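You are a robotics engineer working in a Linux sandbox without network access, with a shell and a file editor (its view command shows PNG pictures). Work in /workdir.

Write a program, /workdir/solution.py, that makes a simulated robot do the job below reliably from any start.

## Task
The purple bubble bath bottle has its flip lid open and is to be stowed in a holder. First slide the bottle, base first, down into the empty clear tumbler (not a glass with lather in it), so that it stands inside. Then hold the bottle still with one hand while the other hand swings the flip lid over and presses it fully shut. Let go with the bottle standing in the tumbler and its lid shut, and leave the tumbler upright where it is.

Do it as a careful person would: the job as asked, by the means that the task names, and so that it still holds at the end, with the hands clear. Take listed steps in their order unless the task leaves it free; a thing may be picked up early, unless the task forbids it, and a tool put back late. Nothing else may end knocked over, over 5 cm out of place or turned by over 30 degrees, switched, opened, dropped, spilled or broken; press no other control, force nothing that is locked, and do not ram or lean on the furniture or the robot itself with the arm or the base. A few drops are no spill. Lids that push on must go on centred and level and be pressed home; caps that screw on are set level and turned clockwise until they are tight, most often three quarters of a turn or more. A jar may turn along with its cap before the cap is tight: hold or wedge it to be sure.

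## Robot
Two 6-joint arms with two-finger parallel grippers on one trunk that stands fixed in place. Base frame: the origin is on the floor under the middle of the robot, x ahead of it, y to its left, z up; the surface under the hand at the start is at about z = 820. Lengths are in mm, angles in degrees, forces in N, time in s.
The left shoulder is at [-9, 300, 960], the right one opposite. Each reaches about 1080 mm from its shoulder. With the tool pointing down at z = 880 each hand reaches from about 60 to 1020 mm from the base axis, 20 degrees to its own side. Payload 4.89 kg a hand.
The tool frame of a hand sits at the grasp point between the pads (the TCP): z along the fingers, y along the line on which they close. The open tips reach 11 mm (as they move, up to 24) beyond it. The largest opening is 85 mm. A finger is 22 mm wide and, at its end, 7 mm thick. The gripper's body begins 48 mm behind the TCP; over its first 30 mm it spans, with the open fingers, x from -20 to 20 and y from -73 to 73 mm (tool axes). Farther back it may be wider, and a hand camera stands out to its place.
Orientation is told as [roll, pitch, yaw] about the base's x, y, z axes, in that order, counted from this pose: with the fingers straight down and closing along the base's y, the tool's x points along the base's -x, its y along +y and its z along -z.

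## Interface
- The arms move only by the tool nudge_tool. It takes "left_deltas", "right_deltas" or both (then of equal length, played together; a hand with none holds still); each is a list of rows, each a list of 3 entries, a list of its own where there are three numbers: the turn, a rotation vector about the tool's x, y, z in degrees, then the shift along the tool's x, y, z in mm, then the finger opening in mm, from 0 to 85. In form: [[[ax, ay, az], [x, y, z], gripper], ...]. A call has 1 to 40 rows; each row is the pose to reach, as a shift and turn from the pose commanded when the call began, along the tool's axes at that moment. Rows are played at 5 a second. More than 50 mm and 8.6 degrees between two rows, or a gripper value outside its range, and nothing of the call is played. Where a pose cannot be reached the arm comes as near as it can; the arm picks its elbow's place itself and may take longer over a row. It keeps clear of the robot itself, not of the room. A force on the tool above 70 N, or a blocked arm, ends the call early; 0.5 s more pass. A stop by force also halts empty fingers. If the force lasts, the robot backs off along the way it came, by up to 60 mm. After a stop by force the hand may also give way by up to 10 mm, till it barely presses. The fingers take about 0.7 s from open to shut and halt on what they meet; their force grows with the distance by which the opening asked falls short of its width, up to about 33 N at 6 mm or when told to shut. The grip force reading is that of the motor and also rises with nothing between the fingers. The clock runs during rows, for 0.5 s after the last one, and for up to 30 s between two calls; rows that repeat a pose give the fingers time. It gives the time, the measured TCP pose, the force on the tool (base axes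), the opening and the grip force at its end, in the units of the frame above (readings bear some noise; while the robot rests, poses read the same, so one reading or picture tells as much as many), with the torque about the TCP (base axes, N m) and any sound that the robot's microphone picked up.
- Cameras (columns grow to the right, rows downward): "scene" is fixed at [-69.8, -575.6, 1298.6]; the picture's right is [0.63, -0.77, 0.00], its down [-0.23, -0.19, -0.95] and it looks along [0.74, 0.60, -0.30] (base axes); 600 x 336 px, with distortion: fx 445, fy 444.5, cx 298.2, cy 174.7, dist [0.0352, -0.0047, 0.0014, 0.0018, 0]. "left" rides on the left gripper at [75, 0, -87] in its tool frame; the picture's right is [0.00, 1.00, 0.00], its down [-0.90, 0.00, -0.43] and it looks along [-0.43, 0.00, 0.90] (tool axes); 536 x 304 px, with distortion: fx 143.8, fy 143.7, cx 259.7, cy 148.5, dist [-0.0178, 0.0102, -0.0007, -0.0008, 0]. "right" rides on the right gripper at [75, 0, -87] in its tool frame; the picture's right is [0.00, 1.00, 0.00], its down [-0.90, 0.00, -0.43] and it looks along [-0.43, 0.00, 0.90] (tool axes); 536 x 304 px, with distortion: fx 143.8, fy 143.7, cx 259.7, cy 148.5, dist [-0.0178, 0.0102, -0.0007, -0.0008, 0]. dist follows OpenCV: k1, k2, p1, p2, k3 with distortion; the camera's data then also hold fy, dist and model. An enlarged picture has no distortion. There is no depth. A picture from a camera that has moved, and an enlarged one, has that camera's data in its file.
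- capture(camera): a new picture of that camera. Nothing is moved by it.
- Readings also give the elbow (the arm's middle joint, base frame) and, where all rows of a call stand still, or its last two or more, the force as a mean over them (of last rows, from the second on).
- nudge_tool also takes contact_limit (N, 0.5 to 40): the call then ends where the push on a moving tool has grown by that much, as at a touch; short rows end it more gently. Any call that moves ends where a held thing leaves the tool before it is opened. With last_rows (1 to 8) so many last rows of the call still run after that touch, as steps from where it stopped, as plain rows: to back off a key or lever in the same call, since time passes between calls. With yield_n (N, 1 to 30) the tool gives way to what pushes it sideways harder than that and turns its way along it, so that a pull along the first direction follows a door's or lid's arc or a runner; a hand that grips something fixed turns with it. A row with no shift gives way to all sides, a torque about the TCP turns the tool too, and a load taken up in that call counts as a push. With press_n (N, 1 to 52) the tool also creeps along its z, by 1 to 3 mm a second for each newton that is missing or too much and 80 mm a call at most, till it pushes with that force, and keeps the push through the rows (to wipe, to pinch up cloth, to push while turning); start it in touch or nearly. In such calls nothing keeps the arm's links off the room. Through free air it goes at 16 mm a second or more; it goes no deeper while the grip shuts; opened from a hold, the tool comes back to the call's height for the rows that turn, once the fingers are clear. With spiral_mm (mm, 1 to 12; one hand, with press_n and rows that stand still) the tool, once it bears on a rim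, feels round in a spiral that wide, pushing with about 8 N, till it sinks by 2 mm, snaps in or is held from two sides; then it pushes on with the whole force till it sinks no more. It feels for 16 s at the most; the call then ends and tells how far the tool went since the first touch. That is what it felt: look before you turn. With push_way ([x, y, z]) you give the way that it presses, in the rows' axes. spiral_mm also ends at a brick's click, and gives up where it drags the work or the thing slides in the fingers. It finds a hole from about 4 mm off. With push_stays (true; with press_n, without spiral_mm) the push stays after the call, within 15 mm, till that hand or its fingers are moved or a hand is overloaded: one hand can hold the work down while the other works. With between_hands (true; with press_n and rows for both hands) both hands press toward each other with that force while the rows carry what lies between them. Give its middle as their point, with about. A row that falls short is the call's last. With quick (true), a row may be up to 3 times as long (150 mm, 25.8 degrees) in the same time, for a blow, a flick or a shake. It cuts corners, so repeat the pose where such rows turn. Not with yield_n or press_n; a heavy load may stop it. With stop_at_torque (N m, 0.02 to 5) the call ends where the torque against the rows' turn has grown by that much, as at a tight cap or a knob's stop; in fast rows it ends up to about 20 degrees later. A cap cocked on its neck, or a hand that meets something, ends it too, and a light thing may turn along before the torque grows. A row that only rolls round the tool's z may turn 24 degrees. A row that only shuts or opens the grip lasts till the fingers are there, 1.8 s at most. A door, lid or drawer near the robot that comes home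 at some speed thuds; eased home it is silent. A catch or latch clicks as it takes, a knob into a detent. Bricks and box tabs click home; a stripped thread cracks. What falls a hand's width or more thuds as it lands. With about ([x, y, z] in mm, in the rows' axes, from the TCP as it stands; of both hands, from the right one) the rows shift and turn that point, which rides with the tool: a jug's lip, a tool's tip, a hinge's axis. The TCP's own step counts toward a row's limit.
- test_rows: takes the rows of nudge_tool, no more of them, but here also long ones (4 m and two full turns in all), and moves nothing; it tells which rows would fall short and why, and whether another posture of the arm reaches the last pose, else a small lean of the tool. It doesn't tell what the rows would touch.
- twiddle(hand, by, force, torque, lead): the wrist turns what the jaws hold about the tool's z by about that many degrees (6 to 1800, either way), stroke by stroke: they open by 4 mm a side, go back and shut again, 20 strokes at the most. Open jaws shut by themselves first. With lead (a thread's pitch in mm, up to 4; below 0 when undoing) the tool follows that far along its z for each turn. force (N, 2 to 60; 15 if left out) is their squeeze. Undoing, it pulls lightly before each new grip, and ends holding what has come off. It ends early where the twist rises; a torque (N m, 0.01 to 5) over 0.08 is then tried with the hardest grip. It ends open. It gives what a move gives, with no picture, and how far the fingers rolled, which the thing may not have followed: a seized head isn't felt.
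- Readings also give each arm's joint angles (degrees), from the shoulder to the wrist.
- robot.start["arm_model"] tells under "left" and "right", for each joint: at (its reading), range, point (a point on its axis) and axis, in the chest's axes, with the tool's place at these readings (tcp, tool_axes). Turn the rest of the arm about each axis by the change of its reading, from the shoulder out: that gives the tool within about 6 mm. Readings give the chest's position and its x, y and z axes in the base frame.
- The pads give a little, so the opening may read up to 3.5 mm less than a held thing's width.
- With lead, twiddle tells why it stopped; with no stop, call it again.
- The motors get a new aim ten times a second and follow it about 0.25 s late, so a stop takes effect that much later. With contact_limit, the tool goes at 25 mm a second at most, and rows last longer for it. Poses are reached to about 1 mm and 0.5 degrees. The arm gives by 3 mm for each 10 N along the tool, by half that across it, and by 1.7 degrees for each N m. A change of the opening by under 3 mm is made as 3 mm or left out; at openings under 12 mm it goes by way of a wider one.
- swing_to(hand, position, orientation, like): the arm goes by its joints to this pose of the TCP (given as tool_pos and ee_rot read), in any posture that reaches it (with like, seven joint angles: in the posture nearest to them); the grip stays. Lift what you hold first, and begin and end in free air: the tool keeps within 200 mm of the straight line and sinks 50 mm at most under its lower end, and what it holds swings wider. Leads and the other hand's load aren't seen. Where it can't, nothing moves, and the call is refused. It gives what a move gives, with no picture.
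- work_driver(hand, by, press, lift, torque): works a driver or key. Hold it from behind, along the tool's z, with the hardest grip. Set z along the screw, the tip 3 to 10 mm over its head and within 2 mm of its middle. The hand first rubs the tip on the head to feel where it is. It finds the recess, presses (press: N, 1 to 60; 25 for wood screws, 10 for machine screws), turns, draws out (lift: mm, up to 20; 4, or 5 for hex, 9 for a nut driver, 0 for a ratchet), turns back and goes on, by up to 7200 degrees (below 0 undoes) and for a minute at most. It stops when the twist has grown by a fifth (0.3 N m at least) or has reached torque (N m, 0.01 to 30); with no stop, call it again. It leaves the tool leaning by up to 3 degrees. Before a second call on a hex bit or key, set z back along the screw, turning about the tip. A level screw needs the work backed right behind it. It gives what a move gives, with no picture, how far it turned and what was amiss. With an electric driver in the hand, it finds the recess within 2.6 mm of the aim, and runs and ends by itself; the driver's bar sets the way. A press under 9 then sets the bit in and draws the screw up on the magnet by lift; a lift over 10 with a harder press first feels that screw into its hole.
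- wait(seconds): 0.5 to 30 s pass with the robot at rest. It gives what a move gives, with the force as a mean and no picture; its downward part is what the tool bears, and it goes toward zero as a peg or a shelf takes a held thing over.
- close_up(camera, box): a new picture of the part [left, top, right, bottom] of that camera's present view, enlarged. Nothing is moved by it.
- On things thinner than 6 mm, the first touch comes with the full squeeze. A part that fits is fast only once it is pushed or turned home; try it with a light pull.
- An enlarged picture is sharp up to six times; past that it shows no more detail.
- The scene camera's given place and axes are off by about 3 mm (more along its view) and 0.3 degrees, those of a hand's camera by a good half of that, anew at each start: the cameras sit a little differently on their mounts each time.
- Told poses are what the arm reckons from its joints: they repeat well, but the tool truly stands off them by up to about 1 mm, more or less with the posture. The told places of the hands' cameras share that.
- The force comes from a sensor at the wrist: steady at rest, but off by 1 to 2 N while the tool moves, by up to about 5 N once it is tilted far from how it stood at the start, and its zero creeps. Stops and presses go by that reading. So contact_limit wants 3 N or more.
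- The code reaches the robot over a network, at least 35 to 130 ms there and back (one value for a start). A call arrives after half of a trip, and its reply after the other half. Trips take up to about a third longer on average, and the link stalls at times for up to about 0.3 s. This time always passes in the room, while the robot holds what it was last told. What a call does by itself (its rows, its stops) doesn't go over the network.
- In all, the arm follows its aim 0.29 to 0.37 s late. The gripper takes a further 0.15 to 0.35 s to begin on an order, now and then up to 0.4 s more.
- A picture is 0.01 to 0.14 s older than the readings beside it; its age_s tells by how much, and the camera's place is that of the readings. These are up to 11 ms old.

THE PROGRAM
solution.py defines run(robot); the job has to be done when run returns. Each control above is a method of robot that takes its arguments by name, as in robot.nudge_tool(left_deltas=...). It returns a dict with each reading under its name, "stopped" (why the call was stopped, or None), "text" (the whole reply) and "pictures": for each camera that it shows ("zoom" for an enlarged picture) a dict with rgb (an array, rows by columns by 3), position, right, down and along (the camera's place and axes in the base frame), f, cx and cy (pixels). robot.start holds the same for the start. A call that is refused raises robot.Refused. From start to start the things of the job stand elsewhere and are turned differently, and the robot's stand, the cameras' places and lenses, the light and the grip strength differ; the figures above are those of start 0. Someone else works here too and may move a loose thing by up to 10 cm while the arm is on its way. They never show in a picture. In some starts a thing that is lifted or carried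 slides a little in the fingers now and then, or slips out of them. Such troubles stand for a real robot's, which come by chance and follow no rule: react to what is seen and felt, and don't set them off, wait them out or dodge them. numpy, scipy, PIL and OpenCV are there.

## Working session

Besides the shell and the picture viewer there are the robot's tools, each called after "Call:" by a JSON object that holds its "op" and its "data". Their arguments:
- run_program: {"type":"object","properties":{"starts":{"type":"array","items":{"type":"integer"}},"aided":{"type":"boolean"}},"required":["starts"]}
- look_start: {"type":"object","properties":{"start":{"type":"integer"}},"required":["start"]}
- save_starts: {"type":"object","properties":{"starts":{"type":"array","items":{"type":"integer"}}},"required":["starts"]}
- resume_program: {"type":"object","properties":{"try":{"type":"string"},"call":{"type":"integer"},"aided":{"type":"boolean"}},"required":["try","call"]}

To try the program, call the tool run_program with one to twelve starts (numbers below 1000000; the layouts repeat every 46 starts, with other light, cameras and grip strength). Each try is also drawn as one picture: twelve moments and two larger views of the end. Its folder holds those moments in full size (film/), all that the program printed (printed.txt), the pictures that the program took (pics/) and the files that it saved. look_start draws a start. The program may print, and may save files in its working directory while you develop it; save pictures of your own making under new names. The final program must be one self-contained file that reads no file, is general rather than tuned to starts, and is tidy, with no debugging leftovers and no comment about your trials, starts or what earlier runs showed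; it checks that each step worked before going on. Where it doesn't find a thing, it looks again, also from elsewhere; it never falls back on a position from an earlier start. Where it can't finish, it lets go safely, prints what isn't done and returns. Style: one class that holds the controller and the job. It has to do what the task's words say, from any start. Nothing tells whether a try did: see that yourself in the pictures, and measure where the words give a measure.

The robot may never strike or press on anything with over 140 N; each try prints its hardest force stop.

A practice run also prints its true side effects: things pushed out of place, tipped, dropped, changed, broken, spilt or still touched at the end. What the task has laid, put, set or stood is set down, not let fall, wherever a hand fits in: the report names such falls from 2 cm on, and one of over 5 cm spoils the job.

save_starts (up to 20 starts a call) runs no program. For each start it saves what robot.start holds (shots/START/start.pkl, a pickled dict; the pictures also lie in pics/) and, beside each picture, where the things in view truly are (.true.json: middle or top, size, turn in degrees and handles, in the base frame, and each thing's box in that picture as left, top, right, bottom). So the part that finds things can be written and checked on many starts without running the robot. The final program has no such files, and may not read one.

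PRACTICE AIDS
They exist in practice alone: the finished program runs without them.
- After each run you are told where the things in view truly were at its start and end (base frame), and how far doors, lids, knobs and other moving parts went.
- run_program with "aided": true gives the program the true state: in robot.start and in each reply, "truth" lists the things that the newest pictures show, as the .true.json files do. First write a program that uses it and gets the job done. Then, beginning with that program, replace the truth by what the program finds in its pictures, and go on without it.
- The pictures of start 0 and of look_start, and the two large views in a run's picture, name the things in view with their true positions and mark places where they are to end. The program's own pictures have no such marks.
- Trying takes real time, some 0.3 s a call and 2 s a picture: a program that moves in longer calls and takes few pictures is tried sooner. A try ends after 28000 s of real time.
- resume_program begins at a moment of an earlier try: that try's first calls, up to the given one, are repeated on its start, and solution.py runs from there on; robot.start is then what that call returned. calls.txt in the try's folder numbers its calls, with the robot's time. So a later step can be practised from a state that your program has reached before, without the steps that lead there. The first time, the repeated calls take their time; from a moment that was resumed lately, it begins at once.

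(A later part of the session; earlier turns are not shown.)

```bash
cd /workdir && sed -n 420,760p dev/main.py
```

```text
    def sample(self, view, points, outside=np.nan):
        return cv2.remap(view["tone"], self.project(view, points), None, cv2.INTER_LINEAR,
                         borderMode=cv2.BORDER_CONSTANT, borderValue=(outside,) * 4)

    @staticmethod
    def unblocked(eye, points, solid):
        """Which points the eye sees past this solid."""
        sight, centres = unit(points - eye), solid[:, :3] - eye
        along = np.clip(sight @ centres.T, 0, norm(points - eye, axis=1)[:, None])
        return ((centres ** 2).sum(1) - 2 * along * (sight @ centres.T) + along ** 2 > solid[:, 3] ** 2).all(1)

    def clearest(self, views, solid, count):
        """The views that show the most of this solid."""
        def worth(view):
            pixels = self.project(view, solid[:, :3])
            shown = ((pixels > 0) & (pixels < view["rgb"].shape[1::-1])).all(1)
            shown &= self.unblocked(view["position"], solid[:, :3], view["arms"])
            return shown.mean() ** 2 * view["f"] / norm(solid[:, :3].mean(0) - view["position"])
        return sorted(views, key=worth)[-count:]

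    # ------------------------------------------------------------------ fitting shapes to pictures

    def part_seen(self, eye, points, lid_angle, beyond=150):
        """The part of the bottle that the eye meets first on its way through each point (bottle's frame)."""
        march = points[:, None] + unit(points - eye)[:, None] * np.arange(-180, beyond, 1.5)[:, None]
        cell = np.clip(np.rint(march + (40, 25, 1)).astype(int), 0, np.array(self.parts.shape) - 1)
        part = self.parts[cell[..., 0], cell[..., 1], cell[..., 2]]
        x, y, z = placed(inv(self.lid_frame(lid_angle)), march).transpose(2, 0, 1)
        part[(x * x + y * y < CAP_RADIUS ** 2) & (z > LID_UNDER) & (z < LID_TOP)] = LID
        return part[np.arange(len(part)), (part > NOTHING).argmax(1)]

    def bottle_edges(self, eye, bottle, lid_angle, lid_only=False):
        """Points on the edges that the bottle shows to this eye, the way across each, and its kind."""
        eye = placed(inv(bottle), eye)
        curves = [(placed(self.lid_frame(lid_angle), ring(CAP_RADIUS, level, 25)), LID)
                  for level in (LID_UNDER, LID_TOP)] + ([] if lid_only else self.curves)
        points = np.vstack([(curve[1:] + curve[:-1]) / 2 for curve, _ in curves])
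        across = np.cross(np.vstack([np.diff(curve, axis=0) for curve, _ in curves]), points - eye)
        owner = np.concatenate([np.full(len(curve) - 1, part) for curve, part in curves])
        if not lid_only:
            slope = (self.normals * (self.surface - eye)).sum(-1)
            horizon = np.nonzero(slope[:, 1:] * slope[:, :-1] < 0)
            points, across = np.vstack([points, self.surface[horizon]]), np.vstack([across, self.normals[horizon]])
            owner = np.r_[owner, np.full(len(horizon[0]), PURPLE)]
        sight = unit(points - eye)
        across = unit(across - sight * (across * sight).sum(1, keepdims=True))
        before, after = (self.part_seen(eye, points + side * across, lid_angle) for side in (-1.5, 1.5))
        low, high = np.minimum(before, after), np.maximum(before, after)
        facing = (unit(points * (1, 2.6, 0)) * sight).sum(1) < -0.15
        keep = (low != high) & np.select([owner == PURPLE, owner == LABEL],
                                         [low == NOTHING, (low == PURPLE) & (high == LABEL) & facing], high == owner)
        across[after == PURPLE] *= -1
        kind = np.where((before == PURPLE) | (after == PURPLE), PURPLE_EDGE, PLAIN_EDGE)
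        return placed(bottle, points[keep]), across[keep] @ bottle[:3, :3].T, kind[keep]

    def rim_edges(self, eye, rim, bottle):
        outward = ring(1, 0, 61)[1:]
        points = rim[:3] + rim[3] * outward
        across = unit(np.cross(np.cross(UP, outward), points - eye))
        keep = np.ones(len(points), bool)
        if bottle is not None:
            local = inv(bottle)
            keep = self.part_seen(placed(local, eye), placed(local, points), self.lid_angle) == NOTHING
        return points[keep], across[keep], np.full(keep.sum(), DARK_LINE)

    def edge_evidence(self, view, points, across, kind, offsets):
        """How clearly the picture shows an edge of the right kind at each offset from each point."""
        profile = self.sample(view, points[:, None] + across[:, None] * offsets[:, None])
        seen = np.isfinite(profile).all((1, 2)) & self.unblocked(view["position"], points, view["arms"])
        profile, reach = np.nan_to_num(profile), offsets[-1] - 5
        pixel = norm(points.mean(0) - view["position"]) / view["f"]
        width = max(0.5, reach / 12, 0.7 * pixel) / (offsets[1] - offsets[0])
        step = ndimage.gaussian_filter1d(profile, width, axis=1, order=1, mode="nearest") * width * 2.5
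        grey = profile[..., :3].mean(-1)
        dip = np.subtract(*(ndimage.gaussian_filter1d(grey, width * k, axis=1, mode="nearest") for k in (3, 1)))
        purple = ndimage.uniform_filter1d(profile[..., 3], 10, axis=1, mode="nearest")
        inner, outer = np.roll(purple, 7, 1), np.roll(purple, -7, 1)
        strength = np.choose(kind[:, None], [
            np.sqrt((step[..., :3] ** 2).mean(-1)) * (1 - np.maximum(inner, outer)) / 0.12,
            (step[..., 1] - 0.4 * step[..., 3]) * (0.4 + 0.6 * inner) * (1 - outer) / 0.2,
            (dip - 0.3 * abs(step[..., 1])) / 0.03])
        peak = (strength >= np.roll(strength, 1, 1)) & (strength > np.maximum(np.roll(strength, -1, 1), 0))
        return (peak & seen[:, None] & (abs(offsets) <= reach)) * strength ** 2 / (1 + strength ** 2), seen

    def align(self, views, bottle=None, play=(1,) * 6, rim=None, rim_play=(20, 20, 0.5, 0.2), reaches=(14, 8, 5, 3)):
        """Fit the bottle's pose and the tumbler's rim (x, y, z, radius) to the edges in these views.

        play tells how far each may be off, in mm and degrees. Each camera may be a little off too.
        Returns both, the share of their edges that was found, and the views with their cameras put right.
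        """
        target = rim[:3] if bottle is None else bottle[:3, 3]
        slack = [(2 + 0.003 * norm(view["position"] - target)) * (1 if view["camera"] in SIDE else 2) for view in views]
        stiffness = np.r_[play[:3], np.radians(play[3:]), rim_play, np.repeat(slack, 3)] ** -2.0
        total = np.zeros(len(stiffness))
        fit = {"bottle": bottle, "rim": rim, "views": views, "bottle_match": 0.0, "rim_match": 0.0}
        for reach in reaches:
            offsets, rows = np.arange(-reach - 5, reach + 5.01, 0.4), []
            middle = None if bottle is None else placed(fit["bottle"], (0, 0, GRIP_HEIGHT))
            for index, view in enumerate(fit["views"]):
                edges = [] if bottle is None else [self.bottle_edges(view["position"], fit["bottle"], self.lid_angle)]
                edges += [] if rim is None else [self.rim_edges(view["position"], fit["rim"], fit["bottle"])]
                points, across, kind = map(np.concatenate, zip(*edges))
                if not len(points):
                    continue
                slopes, on_rim = np.zeros((len(points), len(total))), kind == DARK_LINE
                if bottle is not None:
                    slopes[~on_rim, :6] = np.c_[across, np.cross(points - middle, across)][~on_rim]
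                if rim is not None:
                    slopes[on_rim, 6:10] = np.c_[across, (across * unit(points - fit["rim"][:3])).sum(1)][on_rim]
                slopes[:, 10 + 3 * index:13 + 3 * index] = -across
                rows.append((slopes, kind, *self.edge_evidence(view, points, across, kind, offsets)))
            if not rows:
                break
            slopes, kind, evidence, seen = map(np.concatenate, zip(*rows))
            trust = np.where(kind == PLAIN_EDGE, 0.2 if reach > 6 else 0.6, 1)[:, None] * evidence ** 2
            change = np.zeros(len(total))
            for blur in reach * np.geomspace(0.6, 0.22, 10):
                near = trust * np.exp(-0.5 * ((offsets - (slopes @ change)[:, None]) / blur) ** 2)
                mass = near.sum(1) + 1e-9
                weight = mass / (mass + 0.3) / (blur ** 2 + 1) / 2
                change = np.linalg.solve(slopes.T @ (slopes * weight[:, None]) + np.diag(stiffness),
                                         slopes.T @ (weight * (near @ offsets) / mass) - stiffness * total)
            total += change
            if bottle is not None:
                fit["bottle"] = rigid(middle + change[:3], np.degrees(change[3:6])) @ rigid(-middle) @ fit["bottle"]
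            if rim is not None:
                fit["rim"] = rim + total[6:10]
            fit["views"] = [dict(view, position=view["position"] + shift)
                            for view, shift in zip(views, total[10:].reshape(-1, 3))]
            found = (evidence * (abs(offsets - (slopes @ change)[:, None]) < 1.3)).max(1)
            for name, own in (("bottle_match", kind != DARK_LINE), ("rim_match", kind == DARK_LINE)):
                fit[name] = found[own].sum() / (seen[own].sum() + 20)
        return fit

    def best_fit(self, views, guesses, play, **options):
        """Try each guess at the bottle's pose roughly, then finish the one that matches best."""
        if len(guesses) > 1:
            fits = [self.align(views, guess, play, reaches=(20, 11, 6)) for guess in guesses]
            guesses = [max(fits, key=lambda fit: fit["bottle_match"])["bottle"]]
        return self.align(views, guesses[0], play, **options)

    def measure_lid(self, fit):
        """The lid's angle at which its outline matches the pictures best."""
        angles, offsets, scores = np.arange(0, 151, 5.0), np.arange(-7, 7.01, 0.4), []
        for angle in angles:
            found, count = 0.0, 10
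            for view in fit["views"]:
                edges = self.bottle_edges(view["position"], fit["bottle"], angle, lid_only=True)
                if len(edges[0]):
                    evidence, seen = self.edge_evidence(view, *edges, offsets)
                    found += (evidence * np.exp(-0.5 * (offsets / 1.3) ** 2)).max(1).sum()
                    count += seen.sum()
            scores.append(found / count)
        self.lid_scores = scores
        return angles[np.argmax(scores)]

    # ------------------------------------------------------------------ finding things

    @staticmethod
    def level_grid(height, step):
        x, y = np.meshgrid(np.arange(150, 1200, step), np.arange(-800, 900, step))
        return np.stack([x, y, np.full(x.shape, height)], -1).astype(float)

    @staticmethod
    def peaks(grid, maps, count, near=None):
        """The places where the best third of these maps agrees most."""
        score = np.sort(maps, 0)[-max(2, len(maps) // 3):].mean(0)
        if near is not None:
            score[norm(grid[..., :2] - near[:2], axis=-1) > 160] = -1
        places = []
        for _ in range(count):
            places.append(grid[np.unravel_index(score.argmax(), score.shape)])
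            score[norm(grid - places[-1], axis=-1) < 50] = -1
        return places

    def rim_places(self, views, count, near=None):
        """Places where a thin dark ring of the tumbler's size lies at the height of its rim."""
        step, maps = 3, []
        grid = self.level_grid(RIM_HEIGHT, step)

        def shifted(image, way):
            matrix = np.float32([[1, 0, way[0] / step], [0, 1, way[1] / step]])
            return cv2.warpAffine(image, matrix, image.shape[::-1], borderMode=cv2.BORDER_REPLICATE)

        for view in views:
            grey, votes = self.sample(view, grid)[..., :3].mean(-1), 0
            for way in ring(1, 0, 25)[:12]:
                dark = np.minimum(shifted(grey, 7 * way), shifted(grey, -7 * way)) - grey
                dark = np.nan_to_num(np.clip(dark / 0.08, 0, 1))
                votes = votes + shifted(dark, RIM_RADIUS * way) + shifted(dark, -RIM_RADIUS * way)
            maps.append(cv2.dilate(votes, np.ones((3, 3))))
        return self.peaks(grid, maps, count, near)

    def purple_places(self, views, height, count):
        """Places where a purple patch as large as the bottle's shoulder lies at this height."""
        grid = self.level_grid(height, 5)
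        patches = [self.sample(view, grid, 0)[..., 3] for view in views]
        maps = [cv2.GaussianBlur(patch, (0, 0), 3.2) - cv2.GaussianBlur(patch, (0, 0), 9) for patch in patches]
        return self.peaks(grid, maps, count)

    def has_lather(self, views, rim):
        """Lather is whiter than the counter around the glass, which an empty glass lets show through."""
        inside = np.stack([ring(radius, -72, 24) for radius in (4, 10, 16)]) + rim[:3]
        around = np.stack([ring(radius, -91, 24) for radius in (50, 58, 66)]) + rim[:3]
        tones = [[self.sample(view, points, 0) for points in (inside, around)] for view in views]
        tints = np.median([[tone[..., 2] - tone[..., 0] for tone in pair] for pair in tones], axis=(2, 3))
        return np.median(tints[:, 0] - tints[:, 1]) > 0.13

    def find_tumbler(self, views):
        """Of the rings in sight, take the clearest one that tops an empty glass of the tumbler's size."""
        fits = []
        for place in self.rim_places(views, 3, near=self.rim):
            glass = balls(np.vstack([ring(RIM_RADIUS, -depth, 12) for depth in (0, 85)]) + place, 0)
            shown = self.clearest(views, glass, 7)
            rim = self.align(shown, rim=np.r_[place, RIM_RADIUS], rim_play=(20, 20, 15, 4))["rim"]
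            if abs(rim[2] - RIM_HEIGHT) < 9 and abs(rim[3] - RIM_RADIUS) < 2.5:
                if self.rim is not None or not self.has_lather(shown, rim):
                    fits.append(self.align(shown, rim=np.r_[rim[:2], RIM_HEIGHT, RIM_RADIUS], reaches=(6, 4)))
        best = max(fits, key=lambda fit: fit["rim_match"], default=None)
        if best is None or best["rim_match"] < 0.8 * MATCHED:
            raise RuntimeError("the tumbler is not in sight")
        self.rim = best["rim"]

    def bottle_guesses(self, views):
        """Sets of poses that the bottle may have: standing, in the tumbler, or lying on a broad face."""
        for place in self.purple_places(views, COUNTER + 132, 2):
            if norm(place[:2] - self.rim[:2]) > 50:
                yield [rigid((*place[:2], COUNTER), yaw * UP) for yaw in range(0, 360, 45)], (25, 25, 1, 0.3, 0.3, 30)
        yield [rigid((*self.rim[:2], SEATED), yaw * UP) for yaw in range(0, 360, 45)], (5, 5, 15, 4, 4, 30)
        for place in self.purple_places(views, COUNTER + 30, 3):
            lying = [rigid((*place[:2], COUNTER + 21), yaw * UP) @ rigid(turn=(face, 0, 0)) @ rigid(-128 * UP)
                     for yaw in range(0, 360, 30) for face in (90, -90)]
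            yield lying, (25, 25, 5, 4, 4, 25)

    def find_bottle(self, views):
        fits = []
        for guesses, play in self.bottle_guesses(views):
            shown = self.clearest(views, np.vstack([self.bottle_solid(guess)[::8] for guess in guesses]), 5)
            fits.append(self.best_fit(shown, guesses, play))
            if fits[-1]["bottle_match"] > 1.5 * MATCHED:
                break
        best = max(fits, key=lambda fit: fit["bottle_match"])
        if best["bottle_match"] < MATCHED:
            raise RuntimeError("the bottle is not in sight")
        self.bottle = best["bottle"]

    def depth_points(self, view, others):
        """Points above the counter, found by trying level after level for each pixel of this view."""
        levels = np.r_[0, np.arange(COUNTER - 24, COUNTER + 290, 8)]
        own = view["tone"][:int(0.62 * len(view["tone"])), :, :3]
        size = own.shape[1::-1]
        pixels = np.stack(np.meshgrid(*map(np.arange, size)), -1)
        rays = self.rays(view, pixels[::4, ::4])
        rays /= np.minimum(rays[..., 2:], -0.05)

        def mean(image):
            return cv2.blur(image, (7, 7))

        def summed(image):
            return cv2.transform(image, np.ones((1, 3), np.float32))

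        own_mean = mean(own)
        own_spread = summed(mean(own * own) - own_mean ** 2)
        colours, scores = [np.ascontiguousarray(other["tone"][..., :3]) for other in others], []
        for level in levels:
            points, alike = view["position"] + rays * (level - view["position"][2]), []
            for other, colour in zip(others, colours):
                lookup = cv2.warpAffine(self.project(other, points), np.float32([[4, 0, 0], [0, 4, 0]]), size,
                                        borderMode=cv2.BORDER_REPLICATE)
                seen = cv2.remap(colour, lookup, None, cv2.INTER_LINEAR, borderMode=cv2.BORDER_REPLICATE)
                seen_mean = mean(seen)
                spread = summed(mean(seen * seen) - seen_mean ** 2 + 0.05 * (seen_mean - own_mean) ** 2)
                alike.append(2 * summed(mean(own * seen) - own_mean * seen_mean) / (own_spread + spread + 0.002))
            scores.append(np.sort(alike, 0)[-3:].mean(0))
        scores = np.array(scores)
        best, height = scores.max(0), levels[scores.argmax(0)]
        rival = np.where(abs(levels[:, None, None] - height) > 35, scores, -1).max(0)
        sure = (best > 0.65) & (best > rival + 0.12) & (height > COUNTER + 25) & (height < levels[-1])
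        if not sure.any():
            return np.zeros((0, 3))
        rays = self.rays(view, pixels[sure])
        return view["position"] + rays * ((height[sure] - view["position"][2]) / rays[:, 2])[:, None]

    def map_clutter(self, views):
        """Everything else that stands on the counter, as columns under the points that three views agree on."""
        views, clouds = [view for view in views if view["camera"] in SIDE], []
        for view in views:
            apart = [norm(other["position"] - view["position"]) for other in views]
            unlike = [gap + 400 * norm(other["along"] - view["along"]) + 1e4 * (gap < 50)
                      for gap, other in zip(apart, views)]
            clouds.append(self.depth_points(view, [views[index] for index in np.argsort(unlike)[:5]]))
        points = np.vstack(clouds)
        votes = sum(cKDTree(cloud).query(points, distance_upper_bound=10)[0] < 10 for cloud in clouds if len(cloud))
        points = points[votes >= 3]
        points = points[cKDTree(self.bottle_solid(self.bottle)[:, :3]).query(points)[0] > 24]
        points = points[(norm(points[:, :2] - self.rim[:2], axis=1) > 60) | (points[:, 2] > RIM_HEIGHT + 25)]
        cells, counts = np.unique(np.rint(points / 8), axis=0, return_counts=True)
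        tops = cells[counts >= 4] * 8
        columns = np.unique(np.vstack([tops - depth * UP for depth in range(0, 290, 8)]), axis=0)
        self.clutter = cKDTree(columns[columns[:, 2] > COUNTER])

    def survey(self, attempt):
        """Look over the counter from many places, from somewhat different ones at each attempt."""
        views = [self.picture(camera) for camera in CAMERAS]
        hands = sorted(SIDE, key=lambda hand: abs(self.where(hand)[1, 3]))
        for hand in hands:
            self.fingers(hand, SHUT)
        for spot in SURVEY:
            for hand in hands:
                self.travel(hand, self.station(hand, np.add(spot, (0, 0, -25 * (attempt % 2), -5 * (attempt % 3)))))
                views.append(self.picture(hand))
        for hand in hands:
            self.park(hand)
        views.append(self.picture("scene"))
        self.find_tumbler(views)
        self.find_bottle(views)
        self.map_clutter(views)
        for hand, side in SIDE.items():
            self.leeway[hand] = max(self.leeway[hand], side * self.rim[1] + 260, side * self.bottle[1, 3] + 260)

    def watch(self, hand, target, coming=()):
        """Put a free hand where its camera sees the target from another side than the other hand's does."""
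        poses = [self.where(OTHER[hand]), *coming]
        busy = np.vstack([self.arm_solid(OTHER[hand], pose, OPEN, strict=False) for pose in poses])
        things = [busy, self.tumbler_solid(), self.bottle_solid(self.bottle)]
        taken = heading(target - placed(poses[-1], LENS_IN_TOOL))
        straight, options = heading(target - self.base(hand)), []
        marks = target + np.outer((-80, 0, 80), UP)
        for veer, dip, away in product(range(-45, 46, 15), (25, 38, 52), (270, 340, 430, 540)):
            pose = pointing((0, 0, 0), straight + veer, dip + 4)
            eye = target - away * pointing((0, 0, 0), straight + veer, dip)[:3, 2]
            pose[:3, 3] = eye - pose[:3, :3] @ LENS_IN_TOOL
            room = self.room(hand, [pose], SHUT, things)
            if room > 30:
                sights = eye + (marks - eye)[:, None] * np.linspace(0.1, 0.85, 25)[:, None]
                clear = (self.clutter.query(sights)[0].min(1) > 6) & self.unblocked(eye, marks, busy)
                square = abs(np.sin(np.radians(straight + veer - taken)))
                options.append((4 * (1 - square) + 4 * (1 - clear.mean()) + away / 200 + dip / 30 + abs(veer) / 50
                                + max(0, 70 - room) / 25, len(options), pose))
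        for _, _, pose in sorted(options)[:8]:
```

```bash
cd /workdir && sed -n 760,1090p dev/main.py
```

```text
        for _, _, pose in sorted(options)[:8]:
            if self.route(hand, pose):
                return self.travel(hand, pose)
        raise RuntimeError(f"the {hand} hand has no place to look from")

    # ------------------------------------------------------------------ planning

    @staticmethod
    def tightness(room):
        """What it costs to have only so much room."""
        return np.inf if room < 0 else (max(0, 35 - room) / 12) ** 2

    def awkwardness(self, hand, pose):
        """What it costs to point the fingers aside from where the arm reaches."""
        reach = unit((pose[:3, 3] - self.base(hand))[:2])
        return 3 * (norm(pose[:2, 2]) - pose[:2, 2] @ reach)

    def in_tumbler(self):
        return norm(self.bottle[:2, 3] - self.rim[:2]) < 20 and self.bottle[2, 3] < RIM_HEIGHT - 25

    def lid_path(self, bottle, tool):
        """Poses at which shut fingers, turned like this tool, just touch the lid on its way over."""
        hand = placed(tool, self.hand_solid(SHUT) - (0, 0, 18, 0))
        backs, path = np.arange(34.0, 3, -1), []
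        for angle in np.r_[np.arange(self.lid_angle + 22, 22, -11), 16]:
            lid = bottle @ self.lid_frame(angle)
            x, y, z = (hand[:, :3] @ lid[:3, :3] + (0, -8, LID_TOP)).T
            z = z + backs[:, None]
            apart = np.hypot(np.maximum(np.hypot(x, y + 1) - CAP_RADIUS - 1, 0), z - np.clip(z, LID_UNDER, LID_TOP))
            touching = (apart < hand[:, 3]).any(1)
            if touching[0]:
                return None
            tip = placed(lid, (0, -8, LID_TOP + backs[touching.argmax()] + 1))
            path.append(rigid(tip - 18 * tool[:3, 2]) @ tool)
        return path

    def plan_closing(self, hand, bottle, holding_arm):
        """The cheapest way for this hand to swing the lid over: its cost and its poses."""
        straight, best = heading(bottle[:3, 3] - self.base(hand)), (np.inf, None)
        options = sorted(((90 - dip) / 30 + abs(veer) / 50 + abs(roll) / 90, dip, veer, roll)
                         for dip, veer, roll in product((90, 72, 55, 40, 28), (0, -25, 25, -50, 50), (0, -90, 90)))
        for cost, dip, veer, roll in options:
            if cost >= best[0]:
                break
            tool = pointing((0, 0, 0), straight + veer, dip, roll)
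            if self.arm_solid(hand, rigid(placed(bottle, HINGE + 100 * UP)) @ tool, SHUT) is None:
                continue
            path = self.lid_path(bottle, tool)
            if path is None:
                continue
            path.insert(0, rigid(70 * UP) @ path[0])
            if self.room(hand, self.line(*path[:2], 20), SHUT, [self.bottle_solid(bottle)]) < 3:
                continue
            checked = path[:1] + path[1::3] + [rigid(shift * UP) @ path[-1] for shift in (-12, 60)]
            cost += self.tightness(self.room(hand, checked, SHUT, [holding_arm - (0, 0, 0, 4)]) - 8)
            best = min(best, (cost, path), key=lambda option: option[0])
        return best

    def plan_stowing(self, hand, grip):
        """The cheapest pose for the bottle in the tumbler, given this grip: its cost and that pose."""
        options = []
        for yaw in range(0, 360, 12):
            bottle = rigid((*self.rim[:2], SEATED), yaw * UP)
            tool = bottle @ grip
            poses = [rigid(rise * UP) @ tool for rise in (120, 60, 0)] + [tool @ rigid(-95 * UP)]
            options.append((self.awkwardness(hand, tool) + self.tightness(self.room(hand, poses, OPEN, [])), yaw, bottle))
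        best = (np.inf, None)
        for cost, _, bottle in sorted(options):
            if cost >= min(best[0], 25):
                break
            arm = self.arm_solid(hand, bottle @ grip, 55)
            cost += min(self.plan_closing(OTHER[hand], bottle, arm)[0], 12)
            best = min(best, (cost, bottle), key=lambda option: option[0])
        return best

    def plan_grip(self):
        """The hand, and its pose in the bottle's frame, with which the rest of the job goes best."""
        options, stowed = [], self.in_tumbler()
        for hand, bearing, dip in product(SIDE, range(0, 360, 90), (35, 22, 46)):
            grip = pointing(GRIP_HEIGHT * UP, bearing, dip) @ rigid(-5 * UP)
            tool = self.bottle @ grip
            approach = [tool @ rigid(-back * UP) for back in (90, 60, 30, 0)]
            poses = approach + [self.standoff(tool)] + ([] if stowed else [rigid(110 * UP) @ tool])
            if distance(np.vstack([placed(pose, self.hand_solid(OPEN)) for pose in approach]),
                        self.bottle_solid(self.bottle)) > 2:
                cost = self.tightness(self.room(hand, poses, OPEN, [] if stowed else [self.tumbler_solid()]))
                cost += self.awkwardness(hand, tool) + abs(dip - 35) / 12 + 4 * (bearing % 180 > 0)
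                options.append((cost, len(options), hand, grip))
        best = (np.inf, None, None)
        for cost, _, hand, grip in sorted(options):
            if cost >= best[0]:
                break
            if stowed:
                cost += self.plan_closing(OTHER[hand], self.bottle, self.arm_solid(hand, self.bottle @ grip, 55))[0]
            else:
                cost += self.plan_stowing(hand, grip)[0]
            best = min(best, (cost, hand, grip), key=lambda option: option[0])
        self.plan_cost = best[0]
        if best[1] is None:
            raise RuntimeError("there is no room to take hold of the bottle")
        return best[1:]

    @staticmethod
    def standoff(tool):
        """Where the hand waits above and behind a grip."""
        return rigid(90 * UP * (1 + tool[2, 2] ** 3)) @ tool @ rigid(-110 * UP)

    # ------------------------------------------------------------------ the job

    def check_bottle(self, either_way=False):
        """Look at the bottle again and take its pose from what is seen."""
        standing = self.bottle[2, 2] > 0.99 and not self.in_tumbler()
        views = self.close_ups(self.bottle_solid(self.bottle))
        fits = [self.align(views, self.bottle @ rigid(turn=turn * UP),
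                           (10, 10, 1, 0.3, 0.3, 12) if standing else (8, 8, 8, 4, 4, 12))
                for turn in ((0, 180) if either_way else (0,))]
        fit = max(fits, key=lambda fit: fit["bottle_match"])
        if fit["bottle_match"] < MATCHED:
            raise RuntimeError("the bottle is not where it was")
        self.bottle = fit["bottle"]
        return fit

    def inspect(self):
        """Look at the bottle closely with both hands, to tell its front from its back and see how the lid stands."""
        for hand in SIDE:
            self.watch(hand, placed(self.bottle, 120 * UP))
        self.lid_angle = self.measure_lid(self.check_bottle(either_way=True))

    def check_held(self, with_rim=False):
        """Make sure that the bottle is in the hand, and measure how it sits there."""
        if self.gap(self.holder) < 25:
            self.holder = self.bottle = None
            raise RuntimeError("the bottle is not in the hand")
        solid = np.vstack([self.bottle_solid(self.bottle)] + [self.tumbler_solid()] * with_rim)
        views, play = self.close_ups(solid), (8, 8, 12, 5, 5, 4)
        pivot = self.where(self.holder)
        guesses = [self.bottle @ rigid(-slid * UP) for slid in (0, 22, 44)]
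        fit = self.best_fit(views, guesses, play, rim=self.rim if with_rim else None)
        if fit["bottle_match"] < 1.4 * MATCHED:
            guesses = [pivot @ rigid(turn=(0, swung, 0)) @ inv(pivot) @ guess
                       for guess in guesses for swung in (-24, -12, 0, 12, 24)]
            fit = self.best_fit(views, guesses, play, rim=self.rim if with_rim else None)
        if fit["bottle_match"] < MATCHED:
            raise RuntimeError("the bottle cannot be made out in the hand")
        self.bottle, self.grip = fit["bottle"], inv(fit["bottle"]) @ pivot
        return fit

    def take_hold(self):
        """Close a hand on the bottle, looking again on the way in."""
        hand, grip = self.plan_grip()
        tool = self.bottle @ grip
        self.park(OTHER[hand])
        self.travel(hand, self.standoff(tool))
        self.fingers(hand, OPEN)
        self.watch(OTHER[hand], placed(self.bottle, 110 * UP), [rigid(110 * UP) @ tool, tool @ rigid(-85 * UP), tool])
        for back in (85, 0):
            self.check_bottle()
            if norm((self.bottle @ grip - tool)[:3, 3]) > 15:
                raise RuntimeError("the bottle has been moved")
            tool = self.bottle @ grip
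            self.slide(hand, tool @ rigid(-back * UP), 15)
        self.check_bottle()
        if norm((self.bottle @ grip - tool)[:3, 3]) > 8:
            raise RuntimeError("the bottle is not between the fingers")
        self.fingers(hand, SHUT)
        self.holder, self.grip = hand, inv(self.bottle) @ self.where(hand)
        width = 2 * norm(self.section(GRIP_HEIGHT)[:2] * grip[:2, 1])
        if abs(self.gap(hand) - width) > 6:
            raise RuntimeError("the fingers did not close squarely on the bottle")

    def pick_up(self):
        self.picked_at = placed(self.bottle, 90 * UP)[:2]
        self.slide(self.holder, rigid(110 * UP) @ self.where(self.holder), 14)
        self.check_held()

    def refind_tumbler(self):
        """Search around the tumbler's last place, as someone may have moved it."""
        views, fits = [self.picture(camera) for camera in CAMERAS], []
        for place in self.rim_places(views, 3, near=self.rim):
            shown = self.close_ups(balls(ring(RIM_RADIUS + 10, 0, 12) + place, 0))
            fits.append(self.align(shown, rim=np.r_[place, RIM_RADIUS]))
        best = max(fits, key=lambda fit: fit["rim_match"])
        if best["rim_match"] < MATCHED:
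            raise RuntimeError("the tumbler is not where it was")
        self.rim = best["rim"]

    def go_over_tumbler(self):
        """Carry the bottle upright to a place well above the tumbler, with the other hand watching."""
        hand, target = self.holder, self.plan_stowing(self.holder, self.grip)[1]
        if target is None:
            raise RuntimeError("there is no room to stow the bottle with this grip")
        above = rigid((RIM_HEIGHT + 55 - SEATED) * UP) @ target @ self.grip
        self.park(OTHER[hand])
        self.travel(hand, above)
        self.watch(OTHER[hand], self.rim[:3] + 70 * UP, [target @ self.grip, above])

    def line_up(self):
        """Bring the bottle's base to rest just over the middle of the rim."""
        self.go_over_tumbler()
        for _ in range(8):
            fit = self.check_held(with_rim=True)
            if fit["rim_match"] < MATCHED or norm(fit["rim"][:2] - self.rim[:2]) > 12:
                self.slide(self.holder, rigid(max(0, RIM_HEIGHT + 55 - self.bottle[2, 3]) * UP) @ self.where(self.holder))
                self.refind_tumbler()
                self.go_over_tumbler()
                continue
            self.rim = fit["rim"]
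            goal = rigid(self.rim[:3] + 14 * UP, heading(self.bottle[:3, 0]) * UP)
            error = inv(goal) @ self.bottle
            if norm(error[:3, 3] * (1, 0.6, 0.2)) < 1.2 and norm(turn_of(error)) < 1.2:
                return
            self.slide(self.holder, goal @ self.grip, 10)
        raise RuntimeError("the bottle does not come to rest over the tumbler")

    def lower(self, depth, force):
        """Feel straight down with the holding hand; True if it touched."""
        return self.slide(self.holder, rigid(-depth * UP) @ self.where(self.holder), 5, contact_limit=force)

    def seat(self):
        """Rock the bottle a little under a light push until it sinks no further."""
        for _ in range(4):
            height, in_tool = self.bottle[2, 3], inv(self.grip)
            steps = [rigid(turn=angle * in_tool[:3, 0]) for angle in (1.5, 3, 1.5, 0, -1.5, -3, -1.5, 0) * 2 + (0, 0)]
            self.nudge(self.holder, steps, press_n=20, push_way=(-self.where(self.holder)[2, :3]).tolist(),
                       about=placed(in_tool, 8 * UP).tolist())
            if self.bottle[2, 3] > height - 0.7:
                break

    def insert(self):
        """Slide the bottle base first into the tumbler until that carries it."""
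        for _ in range(3):
            self.line_up()
            touched = self.lower(self.bottle[2, 3] - COUNTER - 5, 6)
            fit = self.check_held(with_rim=True)
            if touched and self.in_tumbler() and fit["rim_match"] > 0.6 * MATCHED:
                self.rim = fit["rim"]
                self.seat()
                return
            self.slide(self.holder, rigid((RIM_HEIGHT + 45 - self.bottle[2, 3]) * UP) @ self.where(self.holder), 10)
        raise RuntimeError("the bottle does not go into the tumbler")

    def swing_lid(self, force):
        """Swing the lid over with the free hand's shut fingers and press it home."""
        hand, holding_arm = OTHER[self.holder], self.arm_solid(self.holder, self.where(self.holder), 55, strict=False)
        path = self.plan_closing(hand, self.bottle, holding_arm)[1]
        if path is None or self.grip[2, 3] > GRIP_HEIGHT + 30:
            raise RuntimeError("this grip leaves no room to swing the lid")
        lookout = self.where(hand)
        self.travel(hand, path[0])
        self.check_held()
        path = self.lid_path(self.bottle, rigid(turn=turn_of(path[0]))) or path[1:]
        self.slide(hand, path[0], 12)
        self.play(hand, path[1:])
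        self.slide(hand, rigid(-25 * self.bottle[:3, 2]) @ self.where(hand), 3, contact_limit=5)
        self.nudge(hand, [np.eye(4)] * 10, press_n=force,
                   push_way=(-self.bottle[:3, 2] @ self.where(hand)[:3, :3]).tolist())
        self.slide(hand, rigid(60 * UP) @ self.where(hand))
        self.lid_angle, self.pressed = 0.0, True
        self.travel(hand, lookout)

    def shut_lid(self):
        self.lid_angle = self.measure_lid(self.check_held())
        for force in (15, 22, 28):
            self.swing_lid(force)
            self.lid_angle = self.measure_lid(self.check_held())
            if self.lid_angle <= 5:
                return
        raise RuntimeError("the lid does not stay shut")

    def let_go(self):
        hand, self.holder = self.holder, None
        self.fingers(hand, OPEN)
        self.slide(hand, self.where(hand) @ rigid(-95 * UP), 15)

    def set_down(self):
        """Stand the bottle back on the counter where it was taken."""
        spot = rigid((*self.picked_at, COUNTER + 110), heading(self.bottle[:3, 0]) * UP)
        self.travel(self.holder, spot @ self.grip)
        self.lower(125, 5)

    def clear_hands(self):
        """After a setback: put the bottle down safely, let go, and take both arms back up."""
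        if self.holder and self.gap(self.holder) < 25:
            self.holder = self.bottle = None
        if self.holder:
            self.park(OTHER[self.holder])
            if not self.in_tumbler() and self.bottle[2, 3] > COUNTER + 8:
                self.set_down()
            self.let_go()
        for hand in sorted(SIDE, key=lambda hand: -self.where(hand)[2, 3]):
            pose = self.where(hand)
            if self.bottle is not None and norm(pose[:2, 3] - self.bottle[:2, 3]) < 40 and self.gap(hand) > 70:
                self.slide(hand, pose @ rigid(-95 * UP), 15)
            self.park(hand)

    def finished(self):
        return self.pressed and self.lid_angle <= 5 and self.in_tumbler()

    def attempt(self, number):
        self.survey(number)
        self.inspect()
        if not self.finished():
            self.take_hold()
            if not self.in_tumbler():
                self.pick_up()
                self.insert()
            self.shut_lid()
            self.let_go()
            self.lid_angle = self.measure_lid(self.check_bottle())
        if not self.finished():
            raise RuntimeError("the bottle does not stand shut in the tumbler")
        self.clear_hands()

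    def run(self):
        for number in range(6):
            try:
                if number:
                    self.clear_hands()
                self.attempt(number)
                print("Done: the bottle stands in the tumbler with its lid shut.")
                return
            except (RuntimeError, self.robot.Refused) as trouble:
                print(f"Setback: {trouble}.")
        print("Not done.")


def run(robot):
    BottleStower(robot).run()
```

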